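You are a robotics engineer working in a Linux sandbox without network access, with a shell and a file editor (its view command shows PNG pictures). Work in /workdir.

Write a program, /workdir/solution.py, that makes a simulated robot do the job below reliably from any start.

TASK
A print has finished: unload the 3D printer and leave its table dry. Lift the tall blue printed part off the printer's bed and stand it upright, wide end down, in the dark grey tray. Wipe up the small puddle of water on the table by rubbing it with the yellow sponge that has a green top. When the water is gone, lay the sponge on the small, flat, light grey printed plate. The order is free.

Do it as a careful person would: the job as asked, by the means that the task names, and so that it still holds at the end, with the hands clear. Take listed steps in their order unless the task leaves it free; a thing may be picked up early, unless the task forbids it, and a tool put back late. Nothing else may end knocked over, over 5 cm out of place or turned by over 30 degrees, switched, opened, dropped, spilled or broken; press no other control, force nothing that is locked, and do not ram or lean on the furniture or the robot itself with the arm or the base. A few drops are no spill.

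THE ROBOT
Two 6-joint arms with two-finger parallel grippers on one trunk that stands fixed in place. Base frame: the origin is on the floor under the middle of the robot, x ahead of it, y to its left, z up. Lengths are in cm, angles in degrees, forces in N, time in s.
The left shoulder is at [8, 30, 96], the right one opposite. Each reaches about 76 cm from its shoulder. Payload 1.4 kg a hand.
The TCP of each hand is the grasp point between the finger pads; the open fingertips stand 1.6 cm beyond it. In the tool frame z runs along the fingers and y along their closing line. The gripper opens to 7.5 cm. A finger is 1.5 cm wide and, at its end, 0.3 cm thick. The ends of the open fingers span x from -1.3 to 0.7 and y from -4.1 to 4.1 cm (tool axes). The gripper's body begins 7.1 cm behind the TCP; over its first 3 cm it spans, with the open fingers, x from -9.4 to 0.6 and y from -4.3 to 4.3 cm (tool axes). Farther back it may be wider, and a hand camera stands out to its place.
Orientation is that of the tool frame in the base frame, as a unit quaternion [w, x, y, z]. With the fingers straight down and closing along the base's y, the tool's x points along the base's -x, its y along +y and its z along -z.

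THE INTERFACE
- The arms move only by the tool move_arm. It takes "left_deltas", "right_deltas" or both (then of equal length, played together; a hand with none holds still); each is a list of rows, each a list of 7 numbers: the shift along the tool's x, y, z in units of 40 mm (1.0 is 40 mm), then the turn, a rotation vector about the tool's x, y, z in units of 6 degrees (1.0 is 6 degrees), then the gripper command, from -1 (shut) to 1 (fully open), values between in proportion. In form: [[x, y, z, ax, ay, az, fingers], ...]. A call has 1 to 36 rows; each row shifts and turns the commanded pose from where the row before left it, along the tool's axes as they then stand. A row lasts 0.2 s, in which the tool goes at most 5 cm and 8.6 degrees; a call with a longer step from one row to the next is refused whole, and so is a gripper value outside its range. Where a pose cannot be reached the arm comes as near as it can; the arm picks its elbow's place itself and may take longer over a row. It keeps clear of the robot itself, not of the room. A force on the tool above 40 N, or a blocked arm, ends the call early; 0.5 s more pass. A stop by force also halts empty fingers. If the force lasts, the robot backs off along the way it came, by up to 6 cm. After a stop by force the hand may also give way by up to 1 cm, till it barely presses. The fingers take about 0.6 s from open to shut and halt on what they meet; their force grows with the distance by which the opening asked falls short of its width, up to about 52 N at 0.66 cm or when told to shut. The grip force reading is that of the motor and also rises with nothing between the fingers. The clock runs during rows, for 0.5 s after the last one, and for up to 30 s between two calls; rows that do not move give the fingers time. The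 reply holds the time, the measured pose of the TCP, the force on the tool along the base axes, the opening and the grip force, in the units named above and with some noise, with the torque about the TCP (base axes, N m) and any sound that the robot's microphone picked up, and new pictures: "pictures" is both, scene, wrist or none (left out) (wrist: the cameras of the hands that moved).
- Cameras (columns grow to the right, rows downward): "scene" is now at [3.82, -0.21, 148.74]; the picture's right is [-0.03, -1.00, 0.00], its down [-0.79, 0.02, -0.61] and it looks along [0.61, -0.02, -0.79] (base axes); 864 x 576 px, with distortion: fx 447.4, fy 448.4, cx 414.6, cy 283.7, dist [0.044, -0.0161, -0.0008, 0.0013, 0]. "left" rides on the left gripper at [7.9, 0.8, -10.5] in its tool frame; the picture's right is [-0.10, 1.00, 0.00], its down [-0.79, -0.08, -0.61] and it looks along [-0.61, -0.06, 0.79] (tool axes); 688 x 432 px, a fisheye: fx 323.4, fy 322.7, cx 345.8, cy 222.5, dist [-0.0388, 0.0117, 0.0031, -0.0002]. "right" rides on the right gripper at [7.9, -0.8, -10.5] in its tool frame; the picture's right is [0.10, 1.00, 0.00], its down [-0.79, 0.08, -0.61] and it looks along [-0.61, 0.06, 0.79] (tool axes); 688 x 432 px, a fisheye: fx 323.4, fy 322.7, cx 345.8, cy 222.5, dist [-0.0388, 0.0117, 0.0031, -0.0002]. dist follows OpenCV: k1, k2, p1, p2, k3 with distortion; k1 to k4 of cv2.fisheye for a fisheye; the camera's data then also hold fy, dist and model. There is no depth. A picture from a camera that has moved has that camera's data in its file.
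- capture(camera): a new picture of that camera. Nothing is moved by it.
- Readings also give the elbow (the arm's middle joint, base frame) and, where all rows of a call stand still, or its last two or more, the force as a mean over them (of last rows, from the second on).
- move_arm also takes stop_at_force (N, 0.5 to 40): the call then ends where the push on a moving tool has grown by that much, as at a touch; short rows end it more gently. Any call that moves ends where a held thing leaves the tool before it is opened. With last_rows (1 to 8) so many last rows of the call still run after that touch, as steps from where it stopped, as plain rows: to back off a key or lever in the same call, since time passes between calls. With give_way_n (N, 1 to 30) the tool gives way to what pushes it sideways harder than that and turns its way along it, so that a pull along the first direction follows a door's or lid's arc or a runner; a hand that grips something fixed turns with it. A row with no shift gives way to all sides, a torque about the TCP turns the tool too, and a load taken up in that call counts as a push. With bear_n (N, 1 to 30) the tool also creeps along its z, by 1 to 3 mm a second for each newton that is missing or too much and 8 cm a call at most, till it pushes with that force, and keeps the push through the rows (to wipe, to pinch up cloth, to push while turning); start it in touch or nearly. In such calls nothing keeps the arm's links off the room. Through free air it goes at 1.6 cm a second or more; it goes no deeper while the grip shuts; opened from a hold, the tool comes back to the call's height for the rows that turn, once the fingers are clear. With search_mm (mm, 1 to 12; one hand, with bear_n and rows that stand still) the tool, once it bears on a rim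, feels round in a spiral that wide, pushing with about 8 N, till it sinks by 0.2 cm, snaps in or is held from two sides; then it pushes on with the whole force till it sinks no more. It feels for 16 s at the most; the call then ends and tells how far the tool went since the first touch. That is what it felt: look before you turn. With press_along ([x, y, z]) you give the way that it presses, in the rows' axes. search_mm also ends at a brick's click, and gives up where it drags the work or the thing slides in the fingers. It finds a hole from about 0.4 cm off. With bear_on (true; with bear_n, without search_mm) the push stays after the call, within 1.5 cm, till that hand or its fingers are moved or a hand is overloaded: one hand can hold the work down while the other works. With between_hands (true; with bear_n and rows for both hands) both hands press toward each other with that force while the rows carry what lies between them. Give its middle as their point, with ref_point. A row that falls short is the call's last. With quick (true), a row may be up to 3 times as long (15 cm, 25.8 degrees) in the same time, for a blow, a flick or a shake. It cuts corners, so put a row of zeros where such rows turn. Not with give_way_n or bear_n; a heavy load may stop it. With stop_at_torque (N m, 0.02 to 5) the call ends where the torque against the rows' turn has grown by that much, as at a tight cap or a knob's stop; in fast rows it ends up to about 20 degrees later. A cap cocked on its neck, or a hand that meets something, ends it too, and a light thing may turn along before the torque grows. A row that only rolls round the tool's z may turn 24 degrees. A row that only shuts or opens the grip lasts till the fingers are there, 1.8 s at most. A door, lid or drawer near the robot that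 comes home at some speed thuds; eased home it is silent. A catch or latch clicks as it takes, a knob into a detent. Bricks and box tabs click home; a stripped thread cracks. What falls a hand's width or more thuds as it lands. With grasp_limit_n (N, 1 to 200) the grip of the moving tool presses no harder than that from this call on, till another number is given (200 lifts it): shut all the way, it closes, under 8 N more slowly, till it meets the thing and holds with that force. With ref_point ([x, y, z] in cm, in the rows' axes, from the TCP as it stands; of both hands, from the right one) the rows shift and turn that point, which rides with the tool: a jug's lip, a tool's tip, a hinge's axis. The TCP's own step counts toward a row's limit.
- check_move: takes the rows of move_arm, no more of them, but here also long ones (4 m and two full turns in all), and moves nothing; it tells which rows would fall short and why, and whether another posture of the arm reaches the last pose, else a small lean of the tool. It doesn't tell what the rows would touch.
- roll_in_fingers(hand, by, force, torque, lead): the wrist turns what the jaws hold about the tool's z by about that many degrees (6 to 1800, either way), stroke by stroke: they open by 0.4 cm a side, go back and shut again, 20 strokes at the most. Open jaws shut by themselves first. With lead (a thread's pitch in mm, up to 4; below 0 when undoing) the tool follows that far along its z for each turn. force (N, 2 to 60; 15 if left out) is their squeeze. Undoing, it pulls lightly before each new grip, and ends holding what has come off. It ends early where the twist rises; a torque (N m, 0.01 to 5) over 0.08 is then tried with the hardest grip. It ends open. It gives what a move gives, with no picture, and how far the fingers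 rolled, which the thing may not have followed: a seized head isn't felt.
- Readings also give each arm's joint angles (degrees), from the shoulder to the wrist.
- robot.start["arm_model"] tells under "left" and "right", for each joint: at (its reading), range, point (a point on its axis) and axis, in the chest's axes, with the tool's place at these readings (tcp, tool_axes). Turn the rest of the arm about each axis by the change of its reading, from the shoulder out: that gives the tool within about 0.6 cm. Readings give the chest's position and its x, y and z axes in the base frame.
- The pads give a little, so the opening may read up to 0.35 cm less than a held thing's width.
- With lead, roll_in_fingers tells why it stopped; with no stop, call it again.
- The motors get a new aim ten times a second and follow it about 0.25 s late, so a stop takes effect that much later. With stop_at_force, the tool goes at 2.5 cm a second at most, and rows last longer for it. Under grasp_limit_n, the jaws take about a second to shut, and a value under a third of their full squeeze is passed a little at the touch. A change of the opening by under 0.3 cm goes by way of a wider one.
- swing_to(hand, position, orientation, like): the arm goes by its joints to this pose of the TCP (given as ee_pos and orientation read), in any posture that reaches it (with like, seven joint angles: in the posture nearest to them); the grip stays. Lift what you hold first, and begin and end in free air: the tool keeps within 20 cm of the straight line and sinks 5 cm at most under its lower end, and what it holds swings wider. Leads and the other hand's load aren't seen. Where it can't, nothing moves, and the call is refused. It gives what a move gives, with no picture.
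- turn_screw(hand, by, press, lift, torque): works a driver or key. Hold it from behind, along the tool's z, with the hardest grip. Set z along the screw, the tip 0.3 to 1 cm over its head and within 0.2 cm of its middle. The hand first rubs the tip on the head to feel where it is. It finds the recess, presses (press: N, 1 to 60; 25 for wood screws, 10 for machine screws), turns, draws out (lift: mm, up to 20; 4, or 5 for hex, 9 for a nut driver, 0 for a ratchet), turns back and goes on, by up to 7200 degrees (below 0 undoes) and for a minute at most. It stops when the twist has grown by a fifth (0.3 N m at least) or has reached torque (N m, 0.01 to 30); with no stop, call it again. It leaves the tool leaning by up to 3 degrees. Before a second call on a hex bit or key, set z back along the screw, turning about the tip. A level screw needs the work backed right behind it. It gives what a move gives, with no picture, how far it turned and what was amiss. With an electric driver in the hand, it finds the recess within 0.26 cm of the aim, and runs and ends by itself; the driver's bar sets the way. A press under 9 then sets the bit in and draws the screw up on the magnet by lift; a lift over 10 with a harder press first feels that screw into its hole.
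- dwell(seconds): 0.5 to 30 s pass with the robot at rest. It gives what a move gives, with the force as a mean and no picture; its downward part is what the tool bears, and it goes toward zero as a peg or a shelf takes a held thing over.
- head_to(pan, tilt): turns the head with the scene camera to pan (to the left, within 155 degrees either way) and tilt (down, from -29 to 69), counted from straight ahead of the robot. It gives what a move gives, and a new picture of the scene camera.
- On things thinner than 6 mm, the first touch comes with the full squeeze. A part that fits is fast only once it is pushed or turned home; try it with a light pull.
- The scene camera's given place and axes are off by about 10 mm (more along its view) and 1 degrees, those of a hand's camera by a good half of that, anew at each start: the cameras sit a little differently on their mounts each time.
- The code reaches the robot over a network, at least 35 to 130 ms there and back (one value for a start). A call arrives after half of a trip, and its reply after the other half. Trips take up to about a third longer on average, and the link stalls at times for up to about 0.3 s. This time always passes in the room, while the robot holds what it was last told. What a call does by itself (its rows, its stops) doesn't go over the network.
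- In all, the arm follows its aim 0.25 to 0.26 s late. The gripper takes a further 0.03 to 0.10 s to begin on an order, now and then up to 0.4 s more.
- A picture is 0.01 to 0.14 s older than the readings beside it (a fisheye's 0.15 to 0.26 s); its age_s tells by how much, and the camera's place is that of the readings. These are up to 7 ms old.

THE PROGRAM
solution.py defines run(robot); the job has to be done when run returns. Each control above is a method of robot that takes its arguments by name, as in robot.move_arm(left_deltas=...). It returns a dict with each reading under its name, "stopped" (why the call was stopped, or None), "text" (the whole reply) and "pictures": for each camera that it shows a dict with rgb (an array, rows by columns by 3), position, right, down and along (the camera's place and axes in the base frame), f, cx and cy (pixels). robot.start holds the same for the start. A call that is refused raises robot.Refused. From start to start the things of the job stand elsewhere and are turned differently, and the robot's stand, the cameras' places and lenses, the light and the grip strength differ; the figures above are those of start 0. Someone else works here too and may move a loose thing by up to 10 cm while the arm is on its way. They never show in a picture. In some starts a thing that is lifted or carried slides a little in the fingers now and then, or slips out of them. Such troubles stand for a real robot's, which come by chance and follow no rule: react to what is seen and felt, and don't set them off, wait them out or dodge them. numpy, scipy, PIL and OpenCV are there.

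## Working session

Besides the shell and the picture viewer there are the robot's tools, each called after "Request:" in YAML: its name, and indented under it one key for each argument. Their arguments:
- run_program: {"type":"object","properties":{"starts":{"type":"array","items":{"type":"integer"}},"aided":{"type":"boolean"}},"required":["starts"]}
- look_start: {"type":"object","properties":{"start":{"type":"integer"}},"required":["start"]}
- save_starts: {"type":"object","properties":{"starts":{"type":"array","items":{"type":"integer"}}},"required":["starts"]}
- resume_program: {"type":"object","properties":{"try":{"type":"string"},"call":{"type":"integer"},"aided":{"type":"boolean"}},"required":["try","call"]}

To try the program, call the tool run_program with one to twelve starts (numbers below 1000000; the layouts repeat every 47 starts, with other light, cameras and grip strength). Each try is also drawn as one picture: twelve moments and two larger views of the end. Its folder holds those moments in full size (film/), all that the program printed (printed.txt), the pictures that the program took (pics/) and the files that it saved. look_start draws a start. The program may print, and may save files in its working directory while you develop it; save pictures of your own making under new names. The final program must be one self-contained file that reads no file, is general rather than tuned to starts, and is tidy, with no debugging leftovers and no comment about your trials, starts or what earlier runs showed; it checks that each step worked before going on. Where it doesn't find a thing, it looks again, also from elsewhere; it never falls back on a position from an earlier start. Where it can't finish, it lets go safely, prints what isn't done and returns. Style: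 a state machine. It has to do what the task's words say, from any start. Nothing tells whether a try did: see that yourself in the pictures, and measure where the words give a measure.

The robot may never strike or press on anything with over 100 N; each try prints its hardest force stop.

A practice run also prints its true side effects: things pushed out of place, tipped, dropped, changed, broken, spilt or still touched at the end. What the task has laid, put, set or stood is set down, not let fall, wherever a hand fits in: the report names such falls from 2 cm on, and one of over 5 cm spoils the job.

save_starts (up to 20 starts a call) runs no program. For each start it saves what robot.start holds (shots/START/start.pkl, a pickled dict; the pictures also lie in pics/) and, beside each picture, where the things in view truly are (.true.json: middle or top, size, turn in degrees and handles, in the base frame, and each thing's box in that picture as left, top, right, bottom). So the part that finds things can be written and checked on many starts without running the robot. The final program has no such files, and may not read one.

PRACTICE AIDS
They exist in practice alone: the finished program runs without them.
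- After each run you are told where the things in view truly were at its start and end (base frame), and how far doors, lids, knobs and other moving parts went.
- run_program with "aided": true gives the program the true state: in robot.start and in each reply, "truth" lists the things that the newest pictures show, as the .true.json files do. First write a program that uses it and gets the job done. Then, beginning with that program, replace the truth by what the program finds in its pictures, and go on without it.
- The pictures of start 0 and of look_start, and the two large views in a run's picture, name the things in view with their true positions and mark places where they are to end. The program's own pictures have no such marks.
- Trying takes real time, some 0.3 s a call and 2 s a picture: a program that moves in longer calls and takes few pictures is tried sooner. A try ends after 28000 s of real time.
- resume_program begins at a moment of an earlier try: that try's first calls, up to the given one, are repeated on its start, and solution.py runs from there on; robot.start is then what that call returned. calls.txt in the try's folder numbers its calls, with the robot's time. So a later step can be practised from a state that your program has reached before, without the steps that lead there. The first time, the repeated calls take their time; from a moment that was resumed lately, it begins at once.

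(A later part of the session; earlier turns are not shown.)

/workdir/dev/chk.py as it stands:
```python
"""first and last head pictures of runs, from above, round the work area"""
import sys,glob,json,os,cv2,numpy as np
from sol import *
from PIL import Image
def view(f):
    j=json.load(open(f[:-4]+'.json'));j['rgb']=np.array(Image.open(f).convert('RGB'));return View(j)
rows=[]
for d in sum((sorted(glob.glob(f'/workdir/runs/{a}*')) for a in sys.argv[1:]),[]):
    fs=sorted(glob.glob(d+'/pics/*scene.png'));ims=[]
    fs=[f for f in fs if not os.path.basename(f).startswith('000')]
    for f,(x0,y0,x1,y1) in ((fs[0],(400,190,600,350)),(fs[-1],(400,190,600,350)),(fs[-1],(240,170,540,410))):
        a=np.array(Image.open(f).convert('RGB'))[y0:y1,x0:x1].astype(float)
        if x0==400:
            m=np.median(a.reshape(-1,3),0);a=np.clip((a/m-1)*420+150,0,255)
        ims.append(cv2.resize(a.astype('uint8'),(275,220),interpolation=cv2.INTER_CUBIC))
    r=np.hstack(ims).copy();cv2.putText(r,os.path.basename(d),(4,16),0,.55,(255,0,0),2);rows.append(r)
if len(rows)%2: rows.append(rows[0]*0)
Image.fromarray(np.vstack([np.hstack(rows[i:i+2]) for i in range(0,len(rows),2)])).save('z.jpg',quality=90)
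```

View /workdir/dev/z1.jpg

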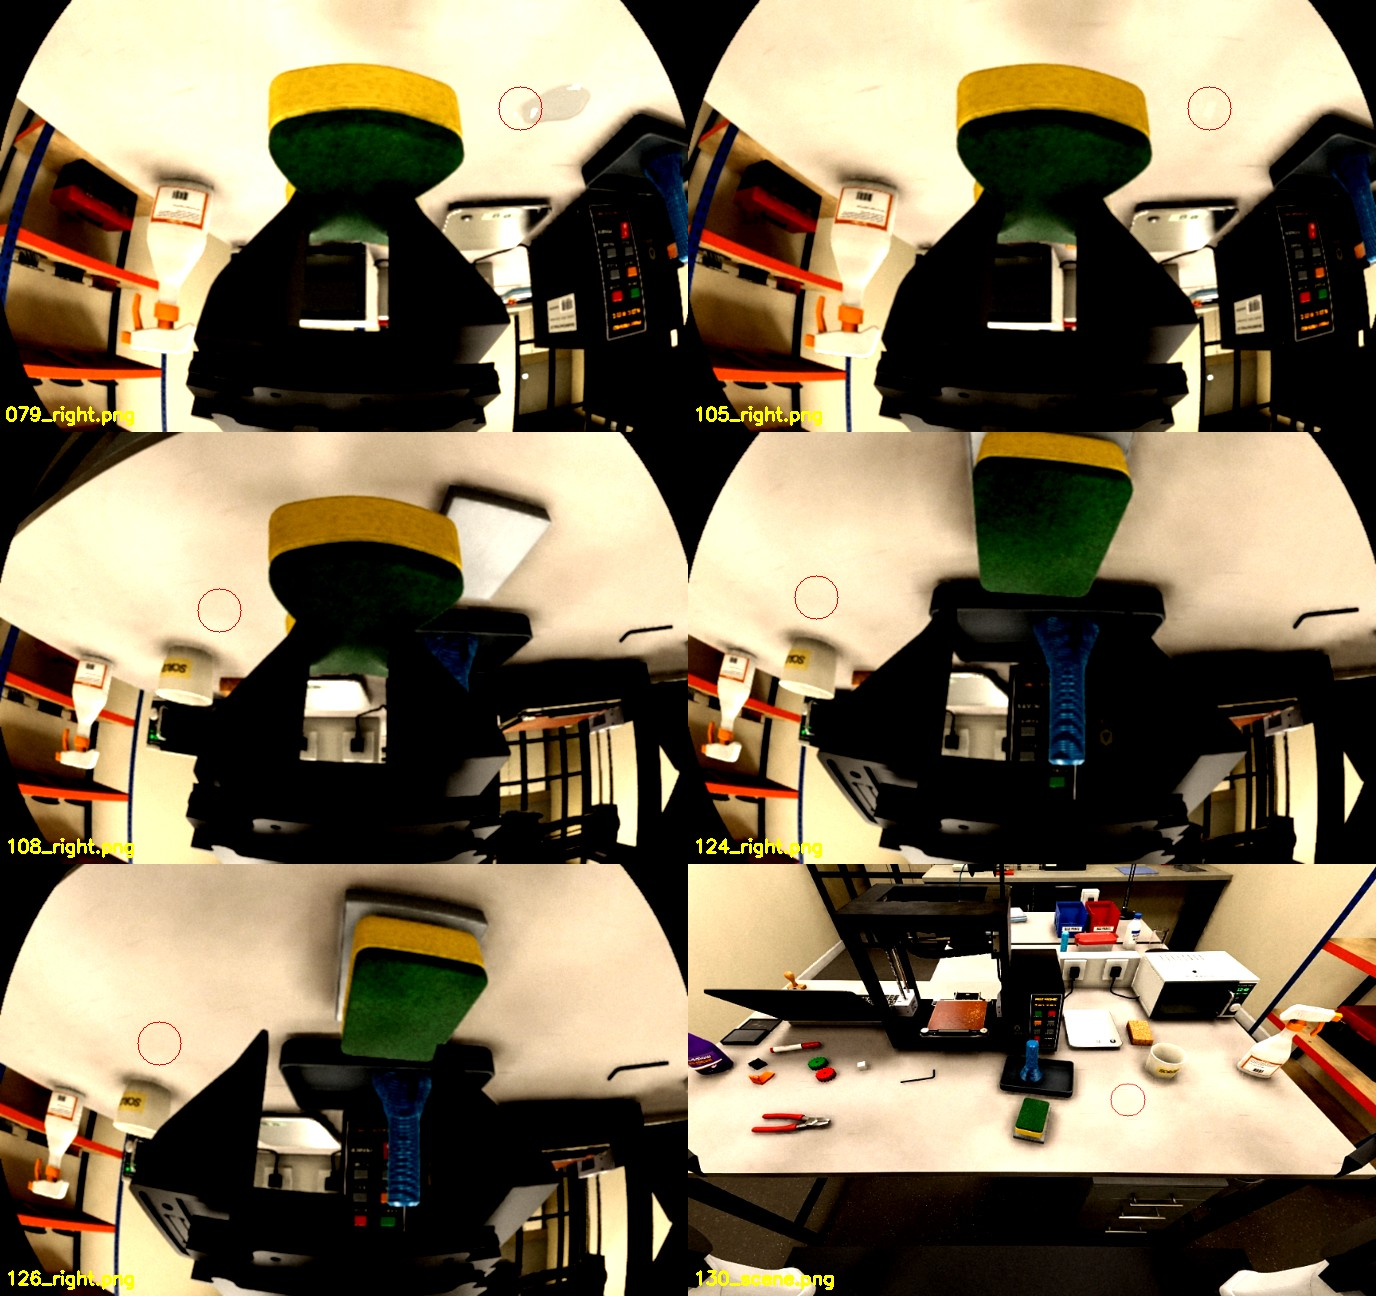

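Request:
run_program:
  starts: [606085,713156,168305,221947,575001,671899,595178,539993,521477,227195,648229,541983]

```text
start 606085: the program ran to its end; ended at 193 s after 114 calls; force stops 0; side effects: none; picture: runs/061_start606085/film.png
truly, at the start (base frame, cm): blue printed part middle [81.0, 28.9, 105.8], turned -90.0 degrees; finished parts tray middle [62.0, 14.1, 91.4], turned 166.0 degrees; sponge middle [56.2, -34.3, 91.6]; grey printed plate middle [42.5, -0.9, 90.7], turned 24.0 degrees; hex key middle [65.0, 39.0, 90.2], turned -78.0 degrees; scrap tub middle [68.0, -32.0, 93.5], turned -90.0 degrees; pliers middle [47.2, 64.9, 90.8], turned -90.0 degrees
truly, at the end (base frame, cm): blue printed part middle [64.9, 14.5, 97.3], turned -114.0 degrees; finished parts tray middle [62.0, 14.2, 91.4], turned 166.0 degrees; sponge middle [42.7, -0.3, 93.0]; grey printed plate middle [42.7, -0.8, 90.7], turned 24.0 degrees; pliers middle [47.2, 64.9, 90.8], turned -90.0 degrees
truly, parts that move: bed cleaner spray trigger turns from 0 (shut) to 20 (open) degrees: -0 at the start, -0 to -0 on the way, -0 at the end; print bed slides from 0 (shut) to 170 (open) mm: 170 at the start, 170 to 170 on the way, 170 at the end; head cable chain slides from 0 (shut) to 55 (open) mm: 0 at the start, 0 to 0 on the way, 0 at the end; print key slides from 0 (shut) to 3 (open) mm: -0 at the start, -0 to -0 on the way, -0 at the end; printer gantry slides from 0 (shut) to 168 (open) mm: 0 at the start, 0 to 0.1 on the way, 0.1 at the end; heat key slides from 0 (shut) to 3 (open) mm: -0 at the start, -0 to -0 on the way, -0 at the end; bed key slides from 0 (shut) to 3 (open) mm: -0 at the start, -0 to -0 on the way, -0 at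 the end; printer power switch turns from -14 (shut) to 14 (open) degrees: 14 at the start, 14 to 14 on the way, 14 at the end
The job is done.

start 713156: the program ran to its end; ended at 171 s after 104 calls; force stops 0; side effects: none; picture: runs/061_start713156/film.png
truly, at the start (base frame, cm): blue printed part middle [76.0, 33.9, 105.8], turned -90.0 degrees; finished parts tray middle [57.0, 11.9, 91.4], turned -87.0 degrees; sponge middle [40.0, -31.8, 91.6]; grey printed plate middle [36.7, 5.4, 90.7], turned -178.0 degrees; hex key middle [60.0, 44.0, 90.2], turned -78.0 degrees; bed cleaner spray trigger middle [60.5, -56.7, 108.0], turned to -0.0 degrees (shut 0.0, open 20.0); bed cleaner spray middle [62.0, -54.0, 101.2], turned 60.0 degrees; pliers middle [42.2, 69.9, 90.8], turned -90.0 degrees; scrap tub middle [63.0, -27.0, 93.5], turned -90.0 degrees; heat key middle [70.4, 9.3, 103.0], slid to -0.0 (shut 0.0, open 0.3); print key middle [70.4, 9.3, 106.1], slid to -0.0 (shut 0.0, open 0.3); bed key middle [70.4, 9.3, 99.9], slid to -0.0 (shut 0.0, open 0.3)
truly, at the end (base frame, cm): blue printed part middle [57.6, 12.1, 97.3], turned -123.0 degrees; finished parts tray middle [57.0, 11.9, 91.4], turned -87.0 degrees; sponge middle [36.6, 5.8, 93.0]; grey printed plate middle [36.7, 5.4, 90.7], turned -178.0 degrees; pliers middle [42.2, 69.9, 90.8], turned -90.0 degrees; bed cleaner spray trigger middle [60.5, -56.7, 108.0], turned to -0.0 degrees (shut 0.0, open 20.0); bed cleaner spray middle [62.0, -54.0, 101.2], turned 60.0 degrees; hex key middle [60.0, 44.0, 90.2], turned -78.0 degrees; printed gear middle [60.0, 70.0, 90.8], turned -90.0 degrees; printed test cube middle [63.5, 61.0, 91.0], turned 21.0 degrees
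truly, parts that move: bed cleaner spray trigger turns from 0 (shut) to 20 (open) degrees: -0 at the start, -0 to -0 on the way, -0 at the end; heat key slides from 0 (shut) to 3 (open) mm: -0 at the start, -0 to -0 on the way, -0 at the end; print key slides from 0 (shut) to 3 (open) mm: -0 at the start, -0 to -0 on the way, -0 at the end; bed key slides from 0 (shut) to 3 (open) mm: -0 at the start, -0 to -0 on the way, -0 at the end; printer power switch turns from -14 (shut) to 14 (open) degrees: 14 at the start, 14 to 14 on the way, 14 at the end; print bed slides from 0 (shut) to 170 (open) mm: 170 at the start, 170 to 170 on the way, 170 at the end; head cable chain slides from 0 (shut) to 55 (open) mm: 0 at the start, 0 to 0 on the way, 0 at the end; printer gantry slides from 0 (shut) to 168 (open) mm: 0 at the start, 0 to 0.1 on the way, 0.1 at the end
The job is done.

start 168305: the program ran to its end; ended at 169 s after 102 calls; force stops 0; side effects: none; picture: runs/061_start168305/film.png
truly, at the start (base frame, cm): blue printed part middle [76.0, 33.9, 105.8], turned -90.0 degrees; finished parts tray middle [58.2, 25.3, 91.4], turned -91.0 degrees; sponge middle [34.1, -25.4, 91.6]; grey printed plate middle [36.9, 5.3, 90.7], turned -92.0 degrees; hex key middle [60.0, 44.0, 90.2], turned -78.0 degrees; bed cleaner spray trigger middle [60.5, -56.7, 108.0], turned to -0.0 degrees (shut 0.0, open 20.0); bed cleaner spray middle [62.0, -54.0, 101.2], turned 60.0 degrees; pliers middle [42.2, 69.9, 90.8], turned -90.0 degrees; heat key middle [70.4, 9.3, 103.0], slid to -0.0 (shut 0.0, open 0.3); print key middle [70.4, 9.3, 106.1], slid to -0.0 (shut 0.0, open 0.3); bed key middle [70.4, 9.3, 99.9], slid to -0.0 (shut 0.0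, open 0.3)
truly, at the end (base frame, cm): blue printed part middle [57.9, 25.2, 97.3], turned -110.0 degrees; finished parts tray middle [58.2, 25.3, 91.4], turned -91.0 degrees; sponge middle [37.0, 5.4, 93.0]; grey printed plate middle [36.9, 5.4, 90.7], turned -92.0 degrees; pliers middle [42.2, 69.9, 90.8], turned -90.0 degrees; bed cleaner spray trigger middle [60.5, -56.7, 108.0], turned to -0.0 degrees (shut 0.0, open 20.0); hex key middle [60.0, 44.0, 90.2], turned -78.0 degrees; bed cleaner spray middle [62.0, -54.0, 101.2], turned 60.0 degrees; printed gear middle [60.0, 70.0, 90.8], turned -90.0 degrees; printed test cube middle [63.5, 61.0, 91.0], turned 21.0 degrees
truly, parts that move: bed cleaner spray trigger turns from 0 (shut) to 20 (open) degrees: -0 at the start, -0 to -0 on the way, -0 at the end; heat key slides from 0 (shut) to 3 (open) mm: -0 at the start, -0 to -0 on the way, -0 at the end; print key slides from 0 (shut) to 3 (open) mm: -0 at the start, -0 to -0 on the way, -0 at the end; bed key slides from 0 (shut) to 3 (open) mm: -0 at the start, -0 to -0 on the way, -0 at the end; printer power switch turns from -14 (shut) to 14 (open) degrees: 14 at the start, 14 to 14 on the way, 14 at the end; print bed slides from 0 (shut) to 170 (open) mm: 170 at the start, 170 to 170 on the way, 170 at the end; head cable chain slides from 0 (shut) to 55 (open) mm: 0 at the start, 0 to 0 on the way, 0 at the end; stop key slides from 0 (shut) to 3 (open) mm: -0 at the start, -0 to -0 on the way, -0 at the end
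The job is done.

start 221947: the program ran to its end; ended at 215 s after 128 calls; force stops 0; side effects: none; picture: runs/061_start221947/film.png
truly, at the start (base frame, cm): blue printed part middle [76.0, 23.9, 105.8], turned -90.0 degrees; finished parts tray middle [60.4, 7.4, 91.4], turned 97.0 degrees; sponge middle [50.4, -39.8, 91.6]; grey printed plate middle [40.7, -9.6, 90.7], turned -43.0 degrees; hex key middle [60.0, 34.0, 90.2], turned -78.0 degrees; pliers middle [42.2, 59.9, 90.8], turned -90.0 degrees; printed test cube middle [63.5, 51.0, 91.0], turned 21.0 degrees; scrap tub middle [63.0, -37.0, 93.5], turned -90.0 degrees; bed cleaner spray trigger middle [60.5, -66.7, 108.0], turned to -0.0 degrees (shut 0.0, open 20.0); bed cleaner spray middle [62.0, -64.0, 101.2], turned 60.0 degrees; printed gear middle [60.0, 60.0, 90.8], turned -90.0 degrees
truly, at the end (base frame, cm): blue printed part middle [60.3, 7.2, 97.3], turned -102.0 degrees; finished parts tray middle [60.4, 7.4, 91.4], turned 97.0 degrees; sponge middle [41.0, -9.5, 93.0]; grey printed plate middle [40.7, -9.6, 90.7], turned -43.0 degrees; pliers middle [42.2, 59.9, 90.8], turned -90.0 degrees; printed gear middle [60.0, 60.0, 90.8], turned -90.0 degrees; bed cleaner spray trigger middle [60.5, -66.7, 108.0], turned to -0.0 degrees (shut 0.0, open 20.0); bed cleaner spray middle [62.0, -64.0, 101.2], turned 60.0 degrees; printed test cube middle [63.5, 51.0, 91.0], turned 21.0 degrees
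truly, parts that move: bed cleaner spray trigger turns from 0 (shut) to 20 (open) degrees: -0 at the start, -0 to -0 on the way, -0 at the end; print bed slides from 0 (shut) to 170 (open) mm: 170 at the start, 170 to 170 on the way, 170 at the end; head cable chain slides from 0 (shut) to 55 (open) mm: 0 at the start, 0 to 0 on the way, 0 at the end; print key slides from 0 (shut) to 3 (open) mm: -0 at the start, -0 to -0 on the way, -0 at the end; heat key slides from 0 (shut) to 3 (open) mm: -0 at the start, -0 to -0 on the way, -0 at the end; printer gantry slides from 0 (shut) to 168 (open) mm: 0 at the start, 0 to 0.1 on the way, 0.1 at the end; bed key slides from 0 (shut) to 3 (open) mm: -0 at the start, -0 to -0 on the way, -0 at the end; bed cable chain slides from 0 (shut) to 85 (open) mm: 85 at the start, 85 to 85 on the way, 85 at the end
The job is done.

start 575001: the program ran to its end; ended at 239 s after 135 calls; force stops 0; side effects: none; picture: runs/061_start575001/film.png
truly, at the start (base frame, cm): blue printed part middle [81.0, 23.9, 105.8], turned -90.0 degrees; finished parts tray middle [65.2, 1.6, 91.4], turned 103.0 degrees; sponge middle [56.8, -45.2, 91.6]; grey printed plate middle [51.0, -5.2, 90.7], turned -86.0 degrees; hex key middle [65.0, 34.0, 90.2], turned -78.0 degrees; pliers middle [47.2, 59.9, 90.8], turned -90.0 degrees; scrap tub middle [68.0, -37.0, 93.5], turned -90.0 degrees; printed test cube middle [68.5, 51.0, 91.0], turned 21.0 degrees
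truly, at the end (base frame, cm): blue printed part middle [65.1, -0.7, 97.3], turned -148.0 degrees; finished parts tray middle [64.8, 2.3, 91.4], turned 103.0 degrees; sponge middle [51.1, -5.0, 93.0]; grey printed plate middle [51.0, -5.2, 90.7], turned -87.0 degrees; pliers middle [47.2, 59.9, 90.8], turned -90.0 degrees
truly, parts that move: print bed slides from 0 (shut) to 170 (open) mm: 170 at the start, 170 to 170 on the way, 170 at the end; head cable chain slides from 0 (shut) to 55 (open) mm: 0 at the start, 0 to 0 on the way, 0 at the end; print key slides from 0 (shut) to 3 (open) mm: -0 at the start, -0 to -0 on the way, -0 at the end; heat key slides from 0 (shut) to 3 (open) mm: -0 at the start, -0 to -0 on the way, -0 at the end; printer gantry slides from 0 (shut) to 168 (open) mm: 0 at the start, 0 to 0.1 on the way, 0.1 at the end; bed key slides from 0 (shut) to 3 (open) mm: -0 at the start, -0 to -0 on the way, -0 at the end; printer power switch turns from -14 (shut) to 14 (open) degrees: 14 at the start, 14 to 14 on the way, 14 at the end; stop key slides from 0 (shut) to 3 (open) mm: -0 at the start, -0 to -0 on the way, -0 at the end
The job is done.

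start 671899: the program ran to its end; ended at 189 s after 116 calls; force stops 0; side effects: none; picture: runs/061_start671899/film.png
truly, at the start (base frame, cm): blue printed part middle [76.0, 33.9, 105.8], turned -90.0 degrees; finished parts tray middle [58.8, 10.7, 91.4], turned -63.0 degrees; sponge middle [51.2, -27.5, 91.6]; grey printed plate middle [39.0, 10.3, 90.7], turned -110.0 degrees; hex key middle [60.0, 44.0, 90.2], turned -78.0 degrees; bed cleaner spray trigger middle [60.5, -56.7, 108.0], turned to -0.0 degrees (shut 0.0, open 20.0); bed cleaner spray middle [62.0, -54.0, 101.2], turned 60.0 degrees; pliers middle [42.2, 69.9, 90.8], turned -90.0 degrees; heat key middle [70.4, 9.3, 103.0], slid to -0.0 (shut 0.0, open 0.3)
truly, at the end (base frame, cm): blue printed part middle [57.8, 13.8, 97.3], turned -143.0 degrees; finished parts tray middle [58.8, 10.7, 91.4], turned -63.0 degrees; sponge middle [39.2, 10.3, 93.0]; grey printed plate middle [39.0, 10.3, 90.7], turned -110.0 degrees; pliers middle [42.2, 69.9, 90.8], turned -90.0 degrees; bed cleaner spray trigger middle [60.5, -56.7, 108.0], turned to -0.0 degrees (shut 0.0, open 20.0); bed cleaner spray middle [62.0, -54.0, 101.2], turned 60.0 degrees; hex key middle [60.0, 44.0, 90.2], turned -78.0 degrees; printed gear middle [60.0, 70.0, 90.8], turned -90.0 degrees; printed test cube middle [63.5, 61.0, 91.0], turned 21.0 degrees
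truly, parts that move: bed cleaner spray trigger turns from 0 (shut) to 20 (open) degrees: -0 at the start, -0 to -0 on the way, -0 at the end; heat key slides from 0 (shut) to 3 (open) mm: -0 at the start, -0 to -0 on the way, -0 at the end; print key slides from 0 (shut) to 3 (open) mm: -0 at the start, -0 to -0 on the way, -0 at the end; bed key slides from 0 (shut) to 3 (open) mm: -0 at the start, -0 to -0 on the way, -0 at the end; printer power switch turns from -14 (shut) to 14 (open) degrees: 14 at the start, 14 to 14 on the way, 14 at the end; print bed slides from 0 (shut) to 170 (open) mm: 170 at the start, 170 to 170 on the way, 170 at the end; head cable chain slides from 0 (shut) to 55 (open) mm: 0 at the start, 0 to 0 on the way, 0 at the end; stop key slides from 0 (shut) to 3 (open) mm: -0 at the start, -0 to -0 on the way, -0 at the end
The job is done.

start 595178: the program ran to its end; ended at 198 s after 111 calls; force stops 0; side effects: none; picture: runs/061_start595178/film.png
truly, at the start (base frame, cm): blue printed part middle [81.0, 28.9, 105.8], turned -90.0 degrees; finished parts tray middle [64.4, 4.8, 91.4], turned 99.0 degrees; sponge middle [46.2, -35.6, 91.6]; grey printed plate middle [39.2, 5.0, 90.7], turned 8.0 degrees; hex key middle [65.0, 39.0, 90.2], turned -78.0 degrees; scrap tub middle [68.0, -32.0, 93.5], turned -90.0 degrees; pliers middle [47.2, 64.9, 90.8], turned -90.0 degrees
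truly, at the end (base frame, cm): blue printed part middle [62.9, 3.7, 97.3], turned -137.0 degrees; finished parts tray middle [63.6, 5.4, 91.4], turned 100.0 degrees; sponge middle [39.2, 5.5, 93.0]; grey printed plate middle [39.3, 5.1, 90.7], turned 8.0 degrees; pliers middle [47.2, 64.9, 90.8], turned -90.0 degrees
truly, parts that move: bed cleaner spray trigger turns from 0 (shut) to 20 (open) degrees: -0 at the start, -0 to -0 on the way, -0 at the end; print bed slides from 0 (shut) to 170 (open) mm: 170 at the start, 170 to 170 on the way, 170 at the end; print key slides from 0 (shut) to 3 (open) mm: -0 at the start, -0 to -0 on the way, -0 at the end; head cable chain slides from 0 (shut) to 55 (open) mm: 0 at the start, 0 to 0 on the way, 0 at the end; heat key slides from 0 (shut) to 3 (open) mm: -0 at the start, -0 to -0 on the way, -0 at the end; bed key slides from 0 (shut) to 3 (open) mm: -0 at the start, -0 to -0 on the way, -0 at the end; printer power switch turns from -14 (shut) to 14 (open) degrees: 14 at the start, 14 to 14 on the way, 14 at the end; stop key slides from 0 (shut) to 3 (open) mm: -0 at the start, -0 to -0 on the way, -0 at the end
The job is done.

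start 539993: the program ran to its end; ended at 202 s after 123 calls; force stops 0; side effects: none; picture: runs/061_start539993/film.png
truly, at the start (base frame, cm): blue printed part middle [81.0, 28.9, 105.8], turned -90.0 degrees; finished parts tray middle [63.1, 10.0, 91.4], turned 171.0 degrees; sponge middle [45.0, -38.7, 91.6]; grey printed plate middle [43.6, 3.4, 90.7], turned -100.0 degrees; hex key middle [65.0, 39.0, 90.2], turned -78.0 degrees; scrap tub middle [68.0, -32.0, 93.5], turned -90.0 degrees; pliers middle [47.2, 64.9, 90.8], turned -90.0 degrees
truly, at the end (base frame, cm): blue printed part middle [60.4, 10.3, 97.3], turned -107.0 degrees; finished parts tray middle [63.1, 10.0, 91.4], turned 171.0 degrees; sponge middle [43.3, 3.3, 93.0]; grey printed plate middle [43.6, 3.4, 90.7], turned -100.0 degrees; pliers middle [47.2, 64.9, 90.8], turned -90.0 degrees; bed cleaner spray trigger middle [65.5, -61.7, 108.0], turned to -0.0 degrees (shut 0.0, open 20.0)
truly, parts that move: bed cleaner spray trigger turns from 0 (shut) to 20 (open) degrees: -0 at the start, -0 to -0 on the way, -0 at the end; print bed slides from 0 (shut) to 170 (open) mm: 170 at the start, 170 to 170 on the way, 170 at the end; print key slides from 0 (shut) to 3 (open) mm: -0 at the start, -0 to -0 on the way, -0 at the end; heat key slides from 0 (shut) to 3 (open) mm: -0 at the start, -0 to -0 on the way, -0 at the end; bed key slides from 0 (shut) to 3 (open) mm: -0 at the start, -0 to -0 on the way, -0 at the end; head cable chain slides from 0 (shut) to 55 (open) mm: 0 at the start, 0 to 0 on the way, 0 at the end; printer power switch turns from -14 (shut) to 14 (open) degrees: 14 at the start, 14 to 14 on the way, 14 at the end; stop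 key slides from 0 (shut) to 3 (open) mm: -0 at the start, -0 to -0 on the way, -0 at the end
The job is done.

start 521477: the program ran to its end; ended at 193 s after 117 calls; force stops 0; side effects: none; picture: runs/061_start521477/film.png
truly, at the start (base frame, cm): blue printed part middle [81.0, 28.9, 105.8], turned -90.0 degrees; finished parts tray middle [67.5, 12.5, 91.4], turned 89.0 degrees; sponge middle [49.7, -28.5, 91.6]; grey printed plate middle [49.9, 3.2, 90.7], turned 57.0 degrees; hex key middle [65.0, 39.0, 90.2], turned -78.0 degrees; scrap tub middle [68.0, -32.0, 93.5], turned -90.0 degrees; pliers middle [47.2, 64.9, 90.8], turned -90.0 degrees
truly, at the end (base frame, cm): blue printed part middle [67.9, 12.9, 97.3], turned -105.0 degrees; finished parts tray middle [67.5, 12.5, 91.4], turned 89.0 degrees; sponge middle [50.1, 3.2, 93.0]; grey printed plate middle [50.0, 3.3, 90.7], turned 57.0 degrees; pliers middle [47.2, 64.9, 90.8], turned -90.0 degrees; bed cleaner spray trigger middle [65.5, -61.7, 108.0], turned to -0.0 degrees (shut 0.0, open 20.0)
truly, parts that move: bed cleaner spray trigger turns from 0 (shut) to 20 (open) degrees: -0 at the start, -0 to -0 on the way, -0 at the end; print bed slides from 0 (shut) to 170 (open) mm: 170 at the start, 170 to 170 on the way, 170 at the end; head cable chain slides from 0 (shut) to 55 (open) mm: 0 at the start, 0 to 0 on the way, 0 at the end; print key slides from 0 (shut) to 3 (open) mm: -0 at the start, -0 to -0 on the way, -0 at the end; heat key slides from 0 (shut) to 3 (open) mm: -0 at the start, -0 to -0 on the way, -0 at the end; bed key slides from 0 (shut) to 3 (open) mm: -0 at the start, -0 to -0 on the way, -0 at the end; printer gantry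 slides from 0 (shut) to 168 (open) mm: 0 at the start, 0 to 0.1 on the way, 0.1 at the end; printer power switch turns from -14 (shut) to 14 (open) degrees: 14 at the start, 14 to 14 on the way, 14 at the end
The job is done.

start 227195: the program ran to its end; ended at 196 s after 116 calls; force stops 0; side effects: none; picture: runs/061_start227195/film.png
truly, at the start (base frame, cm): blue printed part middle [76.0, 33.9, 105.8], turned -90.0 degrees; finished parts tray middle [60.8, 8.9, 91.4], turned 87.0 degrees; sponge middle [35.8, -24.5, 91.6]; grey printed plate middle [39.8, 15.9, 90.7], turned -23.0 degrees; hex key middle [60.0, 44.0, 90.2], turned -78.0 degrees; bed cleaner spray trigger middle [60.5, -56.7, 108.0], turned to -0.0 degrees (shut 0.0, open 20.0); bed cleaner spray middle [62.0, -54.0, 101.2], turned 60.0 degrees; pliers middle [42.2, 69.9, 90.8], turned -90.0 degrees
truly, at the end (base frame, cm): blue printed part middle [61.3, 8.7, 97.3], turned -118.0 degrees; finished parts tray middle [60.8, 8.9, 91.4], turned 87.0 degrees; sponge middle [40.3, 16.1, 93.0]; grey printed plate middle [39.8, 15.9, 90.7], turned -23.0 degrees; pliers middle [42.2, 69.9, 90.8], turned -90.0 degrees; bed cleaner spray trigger middle [60.5, -56.7, 108.0], turned to -0.0 degrees (shut 0.0, open 20.0); bed cleaner spray middle [62.0, -54.0, 101.2], turned 60.0 degrees; printed gear middle [60.0, 70.0, 90.8], turned -90.0 degrees; hex key middle [60.0, 44.0, 90.2], turned -78.0 degrees
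truly, parts that move: bed cleaner spray trigger turns from 0 (shut) to 20 (open) degrees: -0 at the start, -0 to -0 on the way, -0 at the end; heat key slides from 0 (shut) to 3 (open) mm: -0 at the start, -0 to -0 on the way, -0 at the end; print key slides from 0 (shut) to 3 (open) mm: -0 at the start, -0 to -0 on the way, -0 at the end; bed key slides from 0 (shut) to 3 (open) mm: -0 at the start, -0 to -0 on the way, -0 at the end; printer power switch turns from -14 (shut) to 14 (open) degrees: 14 at the start, 14 to 14 on the way, 14 at the end; print bed slides from 0 (shut) to 170 (open) mm: 170 at the start, 170 to 170 on the way, 170 at the end; head cable chain slides from 0 (shut) to 55 (open) mm: 0 at the start, 0 to 0 on the way, 0 at the end; stop key slides from 0 (shut) to 3 (open) mm: -0 at the start, -0 to -0 on the way, -0 at the end
The job is done.

start 648229: the program ran to its end; ended at 170 s after 105 calls; force stops 0; side effects: none; picture: runs/061_start648229/film.png
truly, at the start (base frame, cm): blue printed part middle [76.0, 33.9, 105.8], turned -90.0 degrees; finished parts tray middle [58.6, 26.1, 91.4], turned -108.0 degrees; sponge middle [48.4, -37.6, 91.6]; grey printed plate middle [40.4, 3.0, 90.7], turned -174.0 degrees; hex key middle [60.0, 44.0, 90.2], turned -78.0 degrees; bed cleaner spray trigger middle [60.5, -56.7, 108.0], turned to -0.0 degrees (shut 0.0, open 20.0); bed cleaner spray middle [62.0, -54.0, 101.2], turned 60.0 degrees; pliers middle [42.2, 69.9, 90.8], turned -90.0 degrees
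truly, at the end (base frame, cm): blue printed part middle [59.2, 26.3, 97.3], turned -109.0 degrees; finished parts tray middle [58.6, 26.1, 91.4], turned -108.0 degrees; sponge middle [40.4, 3.3, 93.0]; grey printed plate middle [40.4, 3.0, 90.7], turned -174.0 degrees; pliers middle [42.2, 69.9, 90.8], turned -90.0 degrees; bed cleaner spray trigger middle [60.5, -56.7, 108.0], turned to -0.0 degrees (shut 0.0, open 20.0); bed cleaner spray middle [62.0, -54.0, 101.2], turned 60.0 degrees; hex key middle [60.0, 44.0, 90.2], turned -78.0 degrees; printed gear middle [60.0, 70.0, 90.8], turned -90.0 degrees; printed test cube middle [63.5, 61.0, 91.0], turned 21.0 degrees
truly, parts that move: bed cleaner spray trigger turns from 0 (shut) to 20 (open) degrees: -0 at the start, -0 to -0 on the way, -0 at the end; heat key slides from 0 (shut) to 3 (open) mm: -0 at the start, -0 to -0 on the way, -0 at the end; print key slides from 0 (shut) to 3 (open) mm: -0 at the start, -0 to -0 on the way, -0 at the end; bed key slides from 0 (shut) to 3 (open) mm: -0 at the start, -0 to -0 on the way, -0 at the end; printer power switch turns from -14 (shut) to 14 (open) degrees: 14 at the start, 14 to 14 on the way, 14 at the end; print bed slides from 0 (shut) to 170 (open) mm: 170 at the start, 170 to 170 on the way, 170 at the end; head cable chain slides from 0 (shut) to 55 (open) mm: 0 at the start, 0 to 0 on the way, 0 at the end; printer gantry slides from 0 (shut) to 168 (open) mm: 0 at the start, 0 to 0.1 on the way, 0.1 at the end
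The job is done.

start 541983: the program ran to its end; ended at 198 s after 114 calls; force stops 0; side effects: none; picture: runs/061_start541983/film.png
truly, at the start (base frame, cm): blue printed part middle [81.0, 23.9, 105.8], turned -90.0 degrees; finished parts tray middle [67.1, 2.6, 91.4], turned 89.0 degrees; sponge middle [46.6, -32.9, 91.6]; grey printed plate middle [52.0, -6.6, 90.7], turned 113.0 degrees; hex key middle [65.0, 34.0, 90.2], turned -78.0 degrees; pliers middle [47.2, 59.9, 90.8], turned -90.0 degrees; scrap tub middle [68.0, -37.0, 93.5], turned -90.0 degrees; printed test cube middle [68.5, 51.0, 91.0], turned 21.0 degrees
truly, at the end (base frame, cm): blue printed part middle [67.3, 2.6, 97.3], turned -101.0 degrees; finished parts tray middle [67.1, 2.6, 91.4], turned 89.0 degrees; sponge middle [51.8, -6.8, 93.0]; grey printed plate middle [52.1, -6.6, 90.7], turned 113.0 degrees; pliers middle [47.2, 59.9, 90.8], turned -90.0 degrees
truly, parts that move: print bed slides from 0 (shut) to 170 (open) mm: 170 at the start, 170 to 170 on the way, 170 at the end; head cable chain slides from 0 (shut) to 55 (open) mm: 0 at the start, 0 to 0 on the way, 0 at the end; print key slides from 0 (shut) to 3 (open) mm: -0 at the start, -0 to -0 on the way, -0 at the end; heat key slides from 0 (shut) to 3 (open) mm: -0 at the start, -0 to -0 on the way, -0 at the end; printer gantry slides from 0 (shut) to 168 (open) mm: 0 at the start, 0 to 0.1 on the way, 0.1 at the end; bed key slides from 0 (shut) to 3 (open) mm: -0 at the start, -0 to -0 on the way, -0 at the end; printer power switch turns from -14 (shut) to 14 (open) degrees: 14 at the start, 14 to 14 on the way, 14 at the end; bed cable chain slides from 0 (shut) to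 85 (open) mm: 85 at the start, 85 to 85 on the way, 85 at the end
The job is done.
```

```bash
cd /workdir && cmp solution.py dev/final_v6.py && echo same; cd dev && cat sp3.py | head -60; python3 sp3.py 061; python3 chk.py 061_; ls -la sp_061.jpg z.jpg; ls /workdir
```

```text
same
"""before / after (mean of the head pictures) / after (hand camera), from above, round the puddle"""
from w1 import *
def top(f,c,half=8,step=0.06):
    v=View(pic(f));xs=np.arange(half,-half,-step)
    P=np.stack(np.broadcast_arrays(c[0]+xs[:,None],c[1]+xs[None,:],TABLE_Z),-1)
    px=v.project(P).astype(np.float32)
    return cv2.remap(np.array(Image.open(f).convert('RGB')),px[...,0],px[...,1],cv2.INTER_CUBIC).astype(float)
def show(a,g=900):
    l=a.mean(2);ok=l>30
    m=np.median(a[ok],0)+1 if ok.any() else 1
    return np.clip((a/m-1)*g+150,0,255).astype('uint8').copy()
def one(d):
    num=lambda f:int(os.path.basename(f)[:3])
    fs=[f for f in sorted(glob.glob(d+'/pics/*scene.png')) if num(f)]
    v=View(pic(fs[0]));w=TableMap(v,Job.find_things(J,v,None)).puddle();c=w.mean(0)
    hand=[f for f in sorted(glob.glob(d+'/pics/*right.png')) if num(f)<num(fs[-2])][-1]
    after=sum(top(f,c)/np.median(top(f,c)) for f in fs[-2:])*80
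    ims=[show(top(fs[0],c),400),show(cv2.GaussianBlur(after,(0,0),2)),show(top(hand,c))]
    r=np.hstack(ims).copy();cv2.putText(r,os.path.basename(d),(4,16),0,.55,(255,0,0),2);return r
if __name__=='__main__':
    for a in sys.argv[1:]:
        with Pool() as P: rows=P.map(one,sorted(glob.glob(f'/workdir/runs/{a}_*')))
        if len(rows)%2: rows.append(rows[0]*0)
        Image.fromarray(np.vstack([np.hstack(rows[i:i+2]) for i in range(0,len(rows),2)])).save(f'sp_{a}.jpg',quality=92)
-rw-r--r-- 1 agent agent 385997 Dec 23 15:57 sp_061.jpg
-rw-r--r-- 1 agent agent 475305 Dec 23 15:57 z.jpg
dev
pics
runs
shots
solution.py
start0
```

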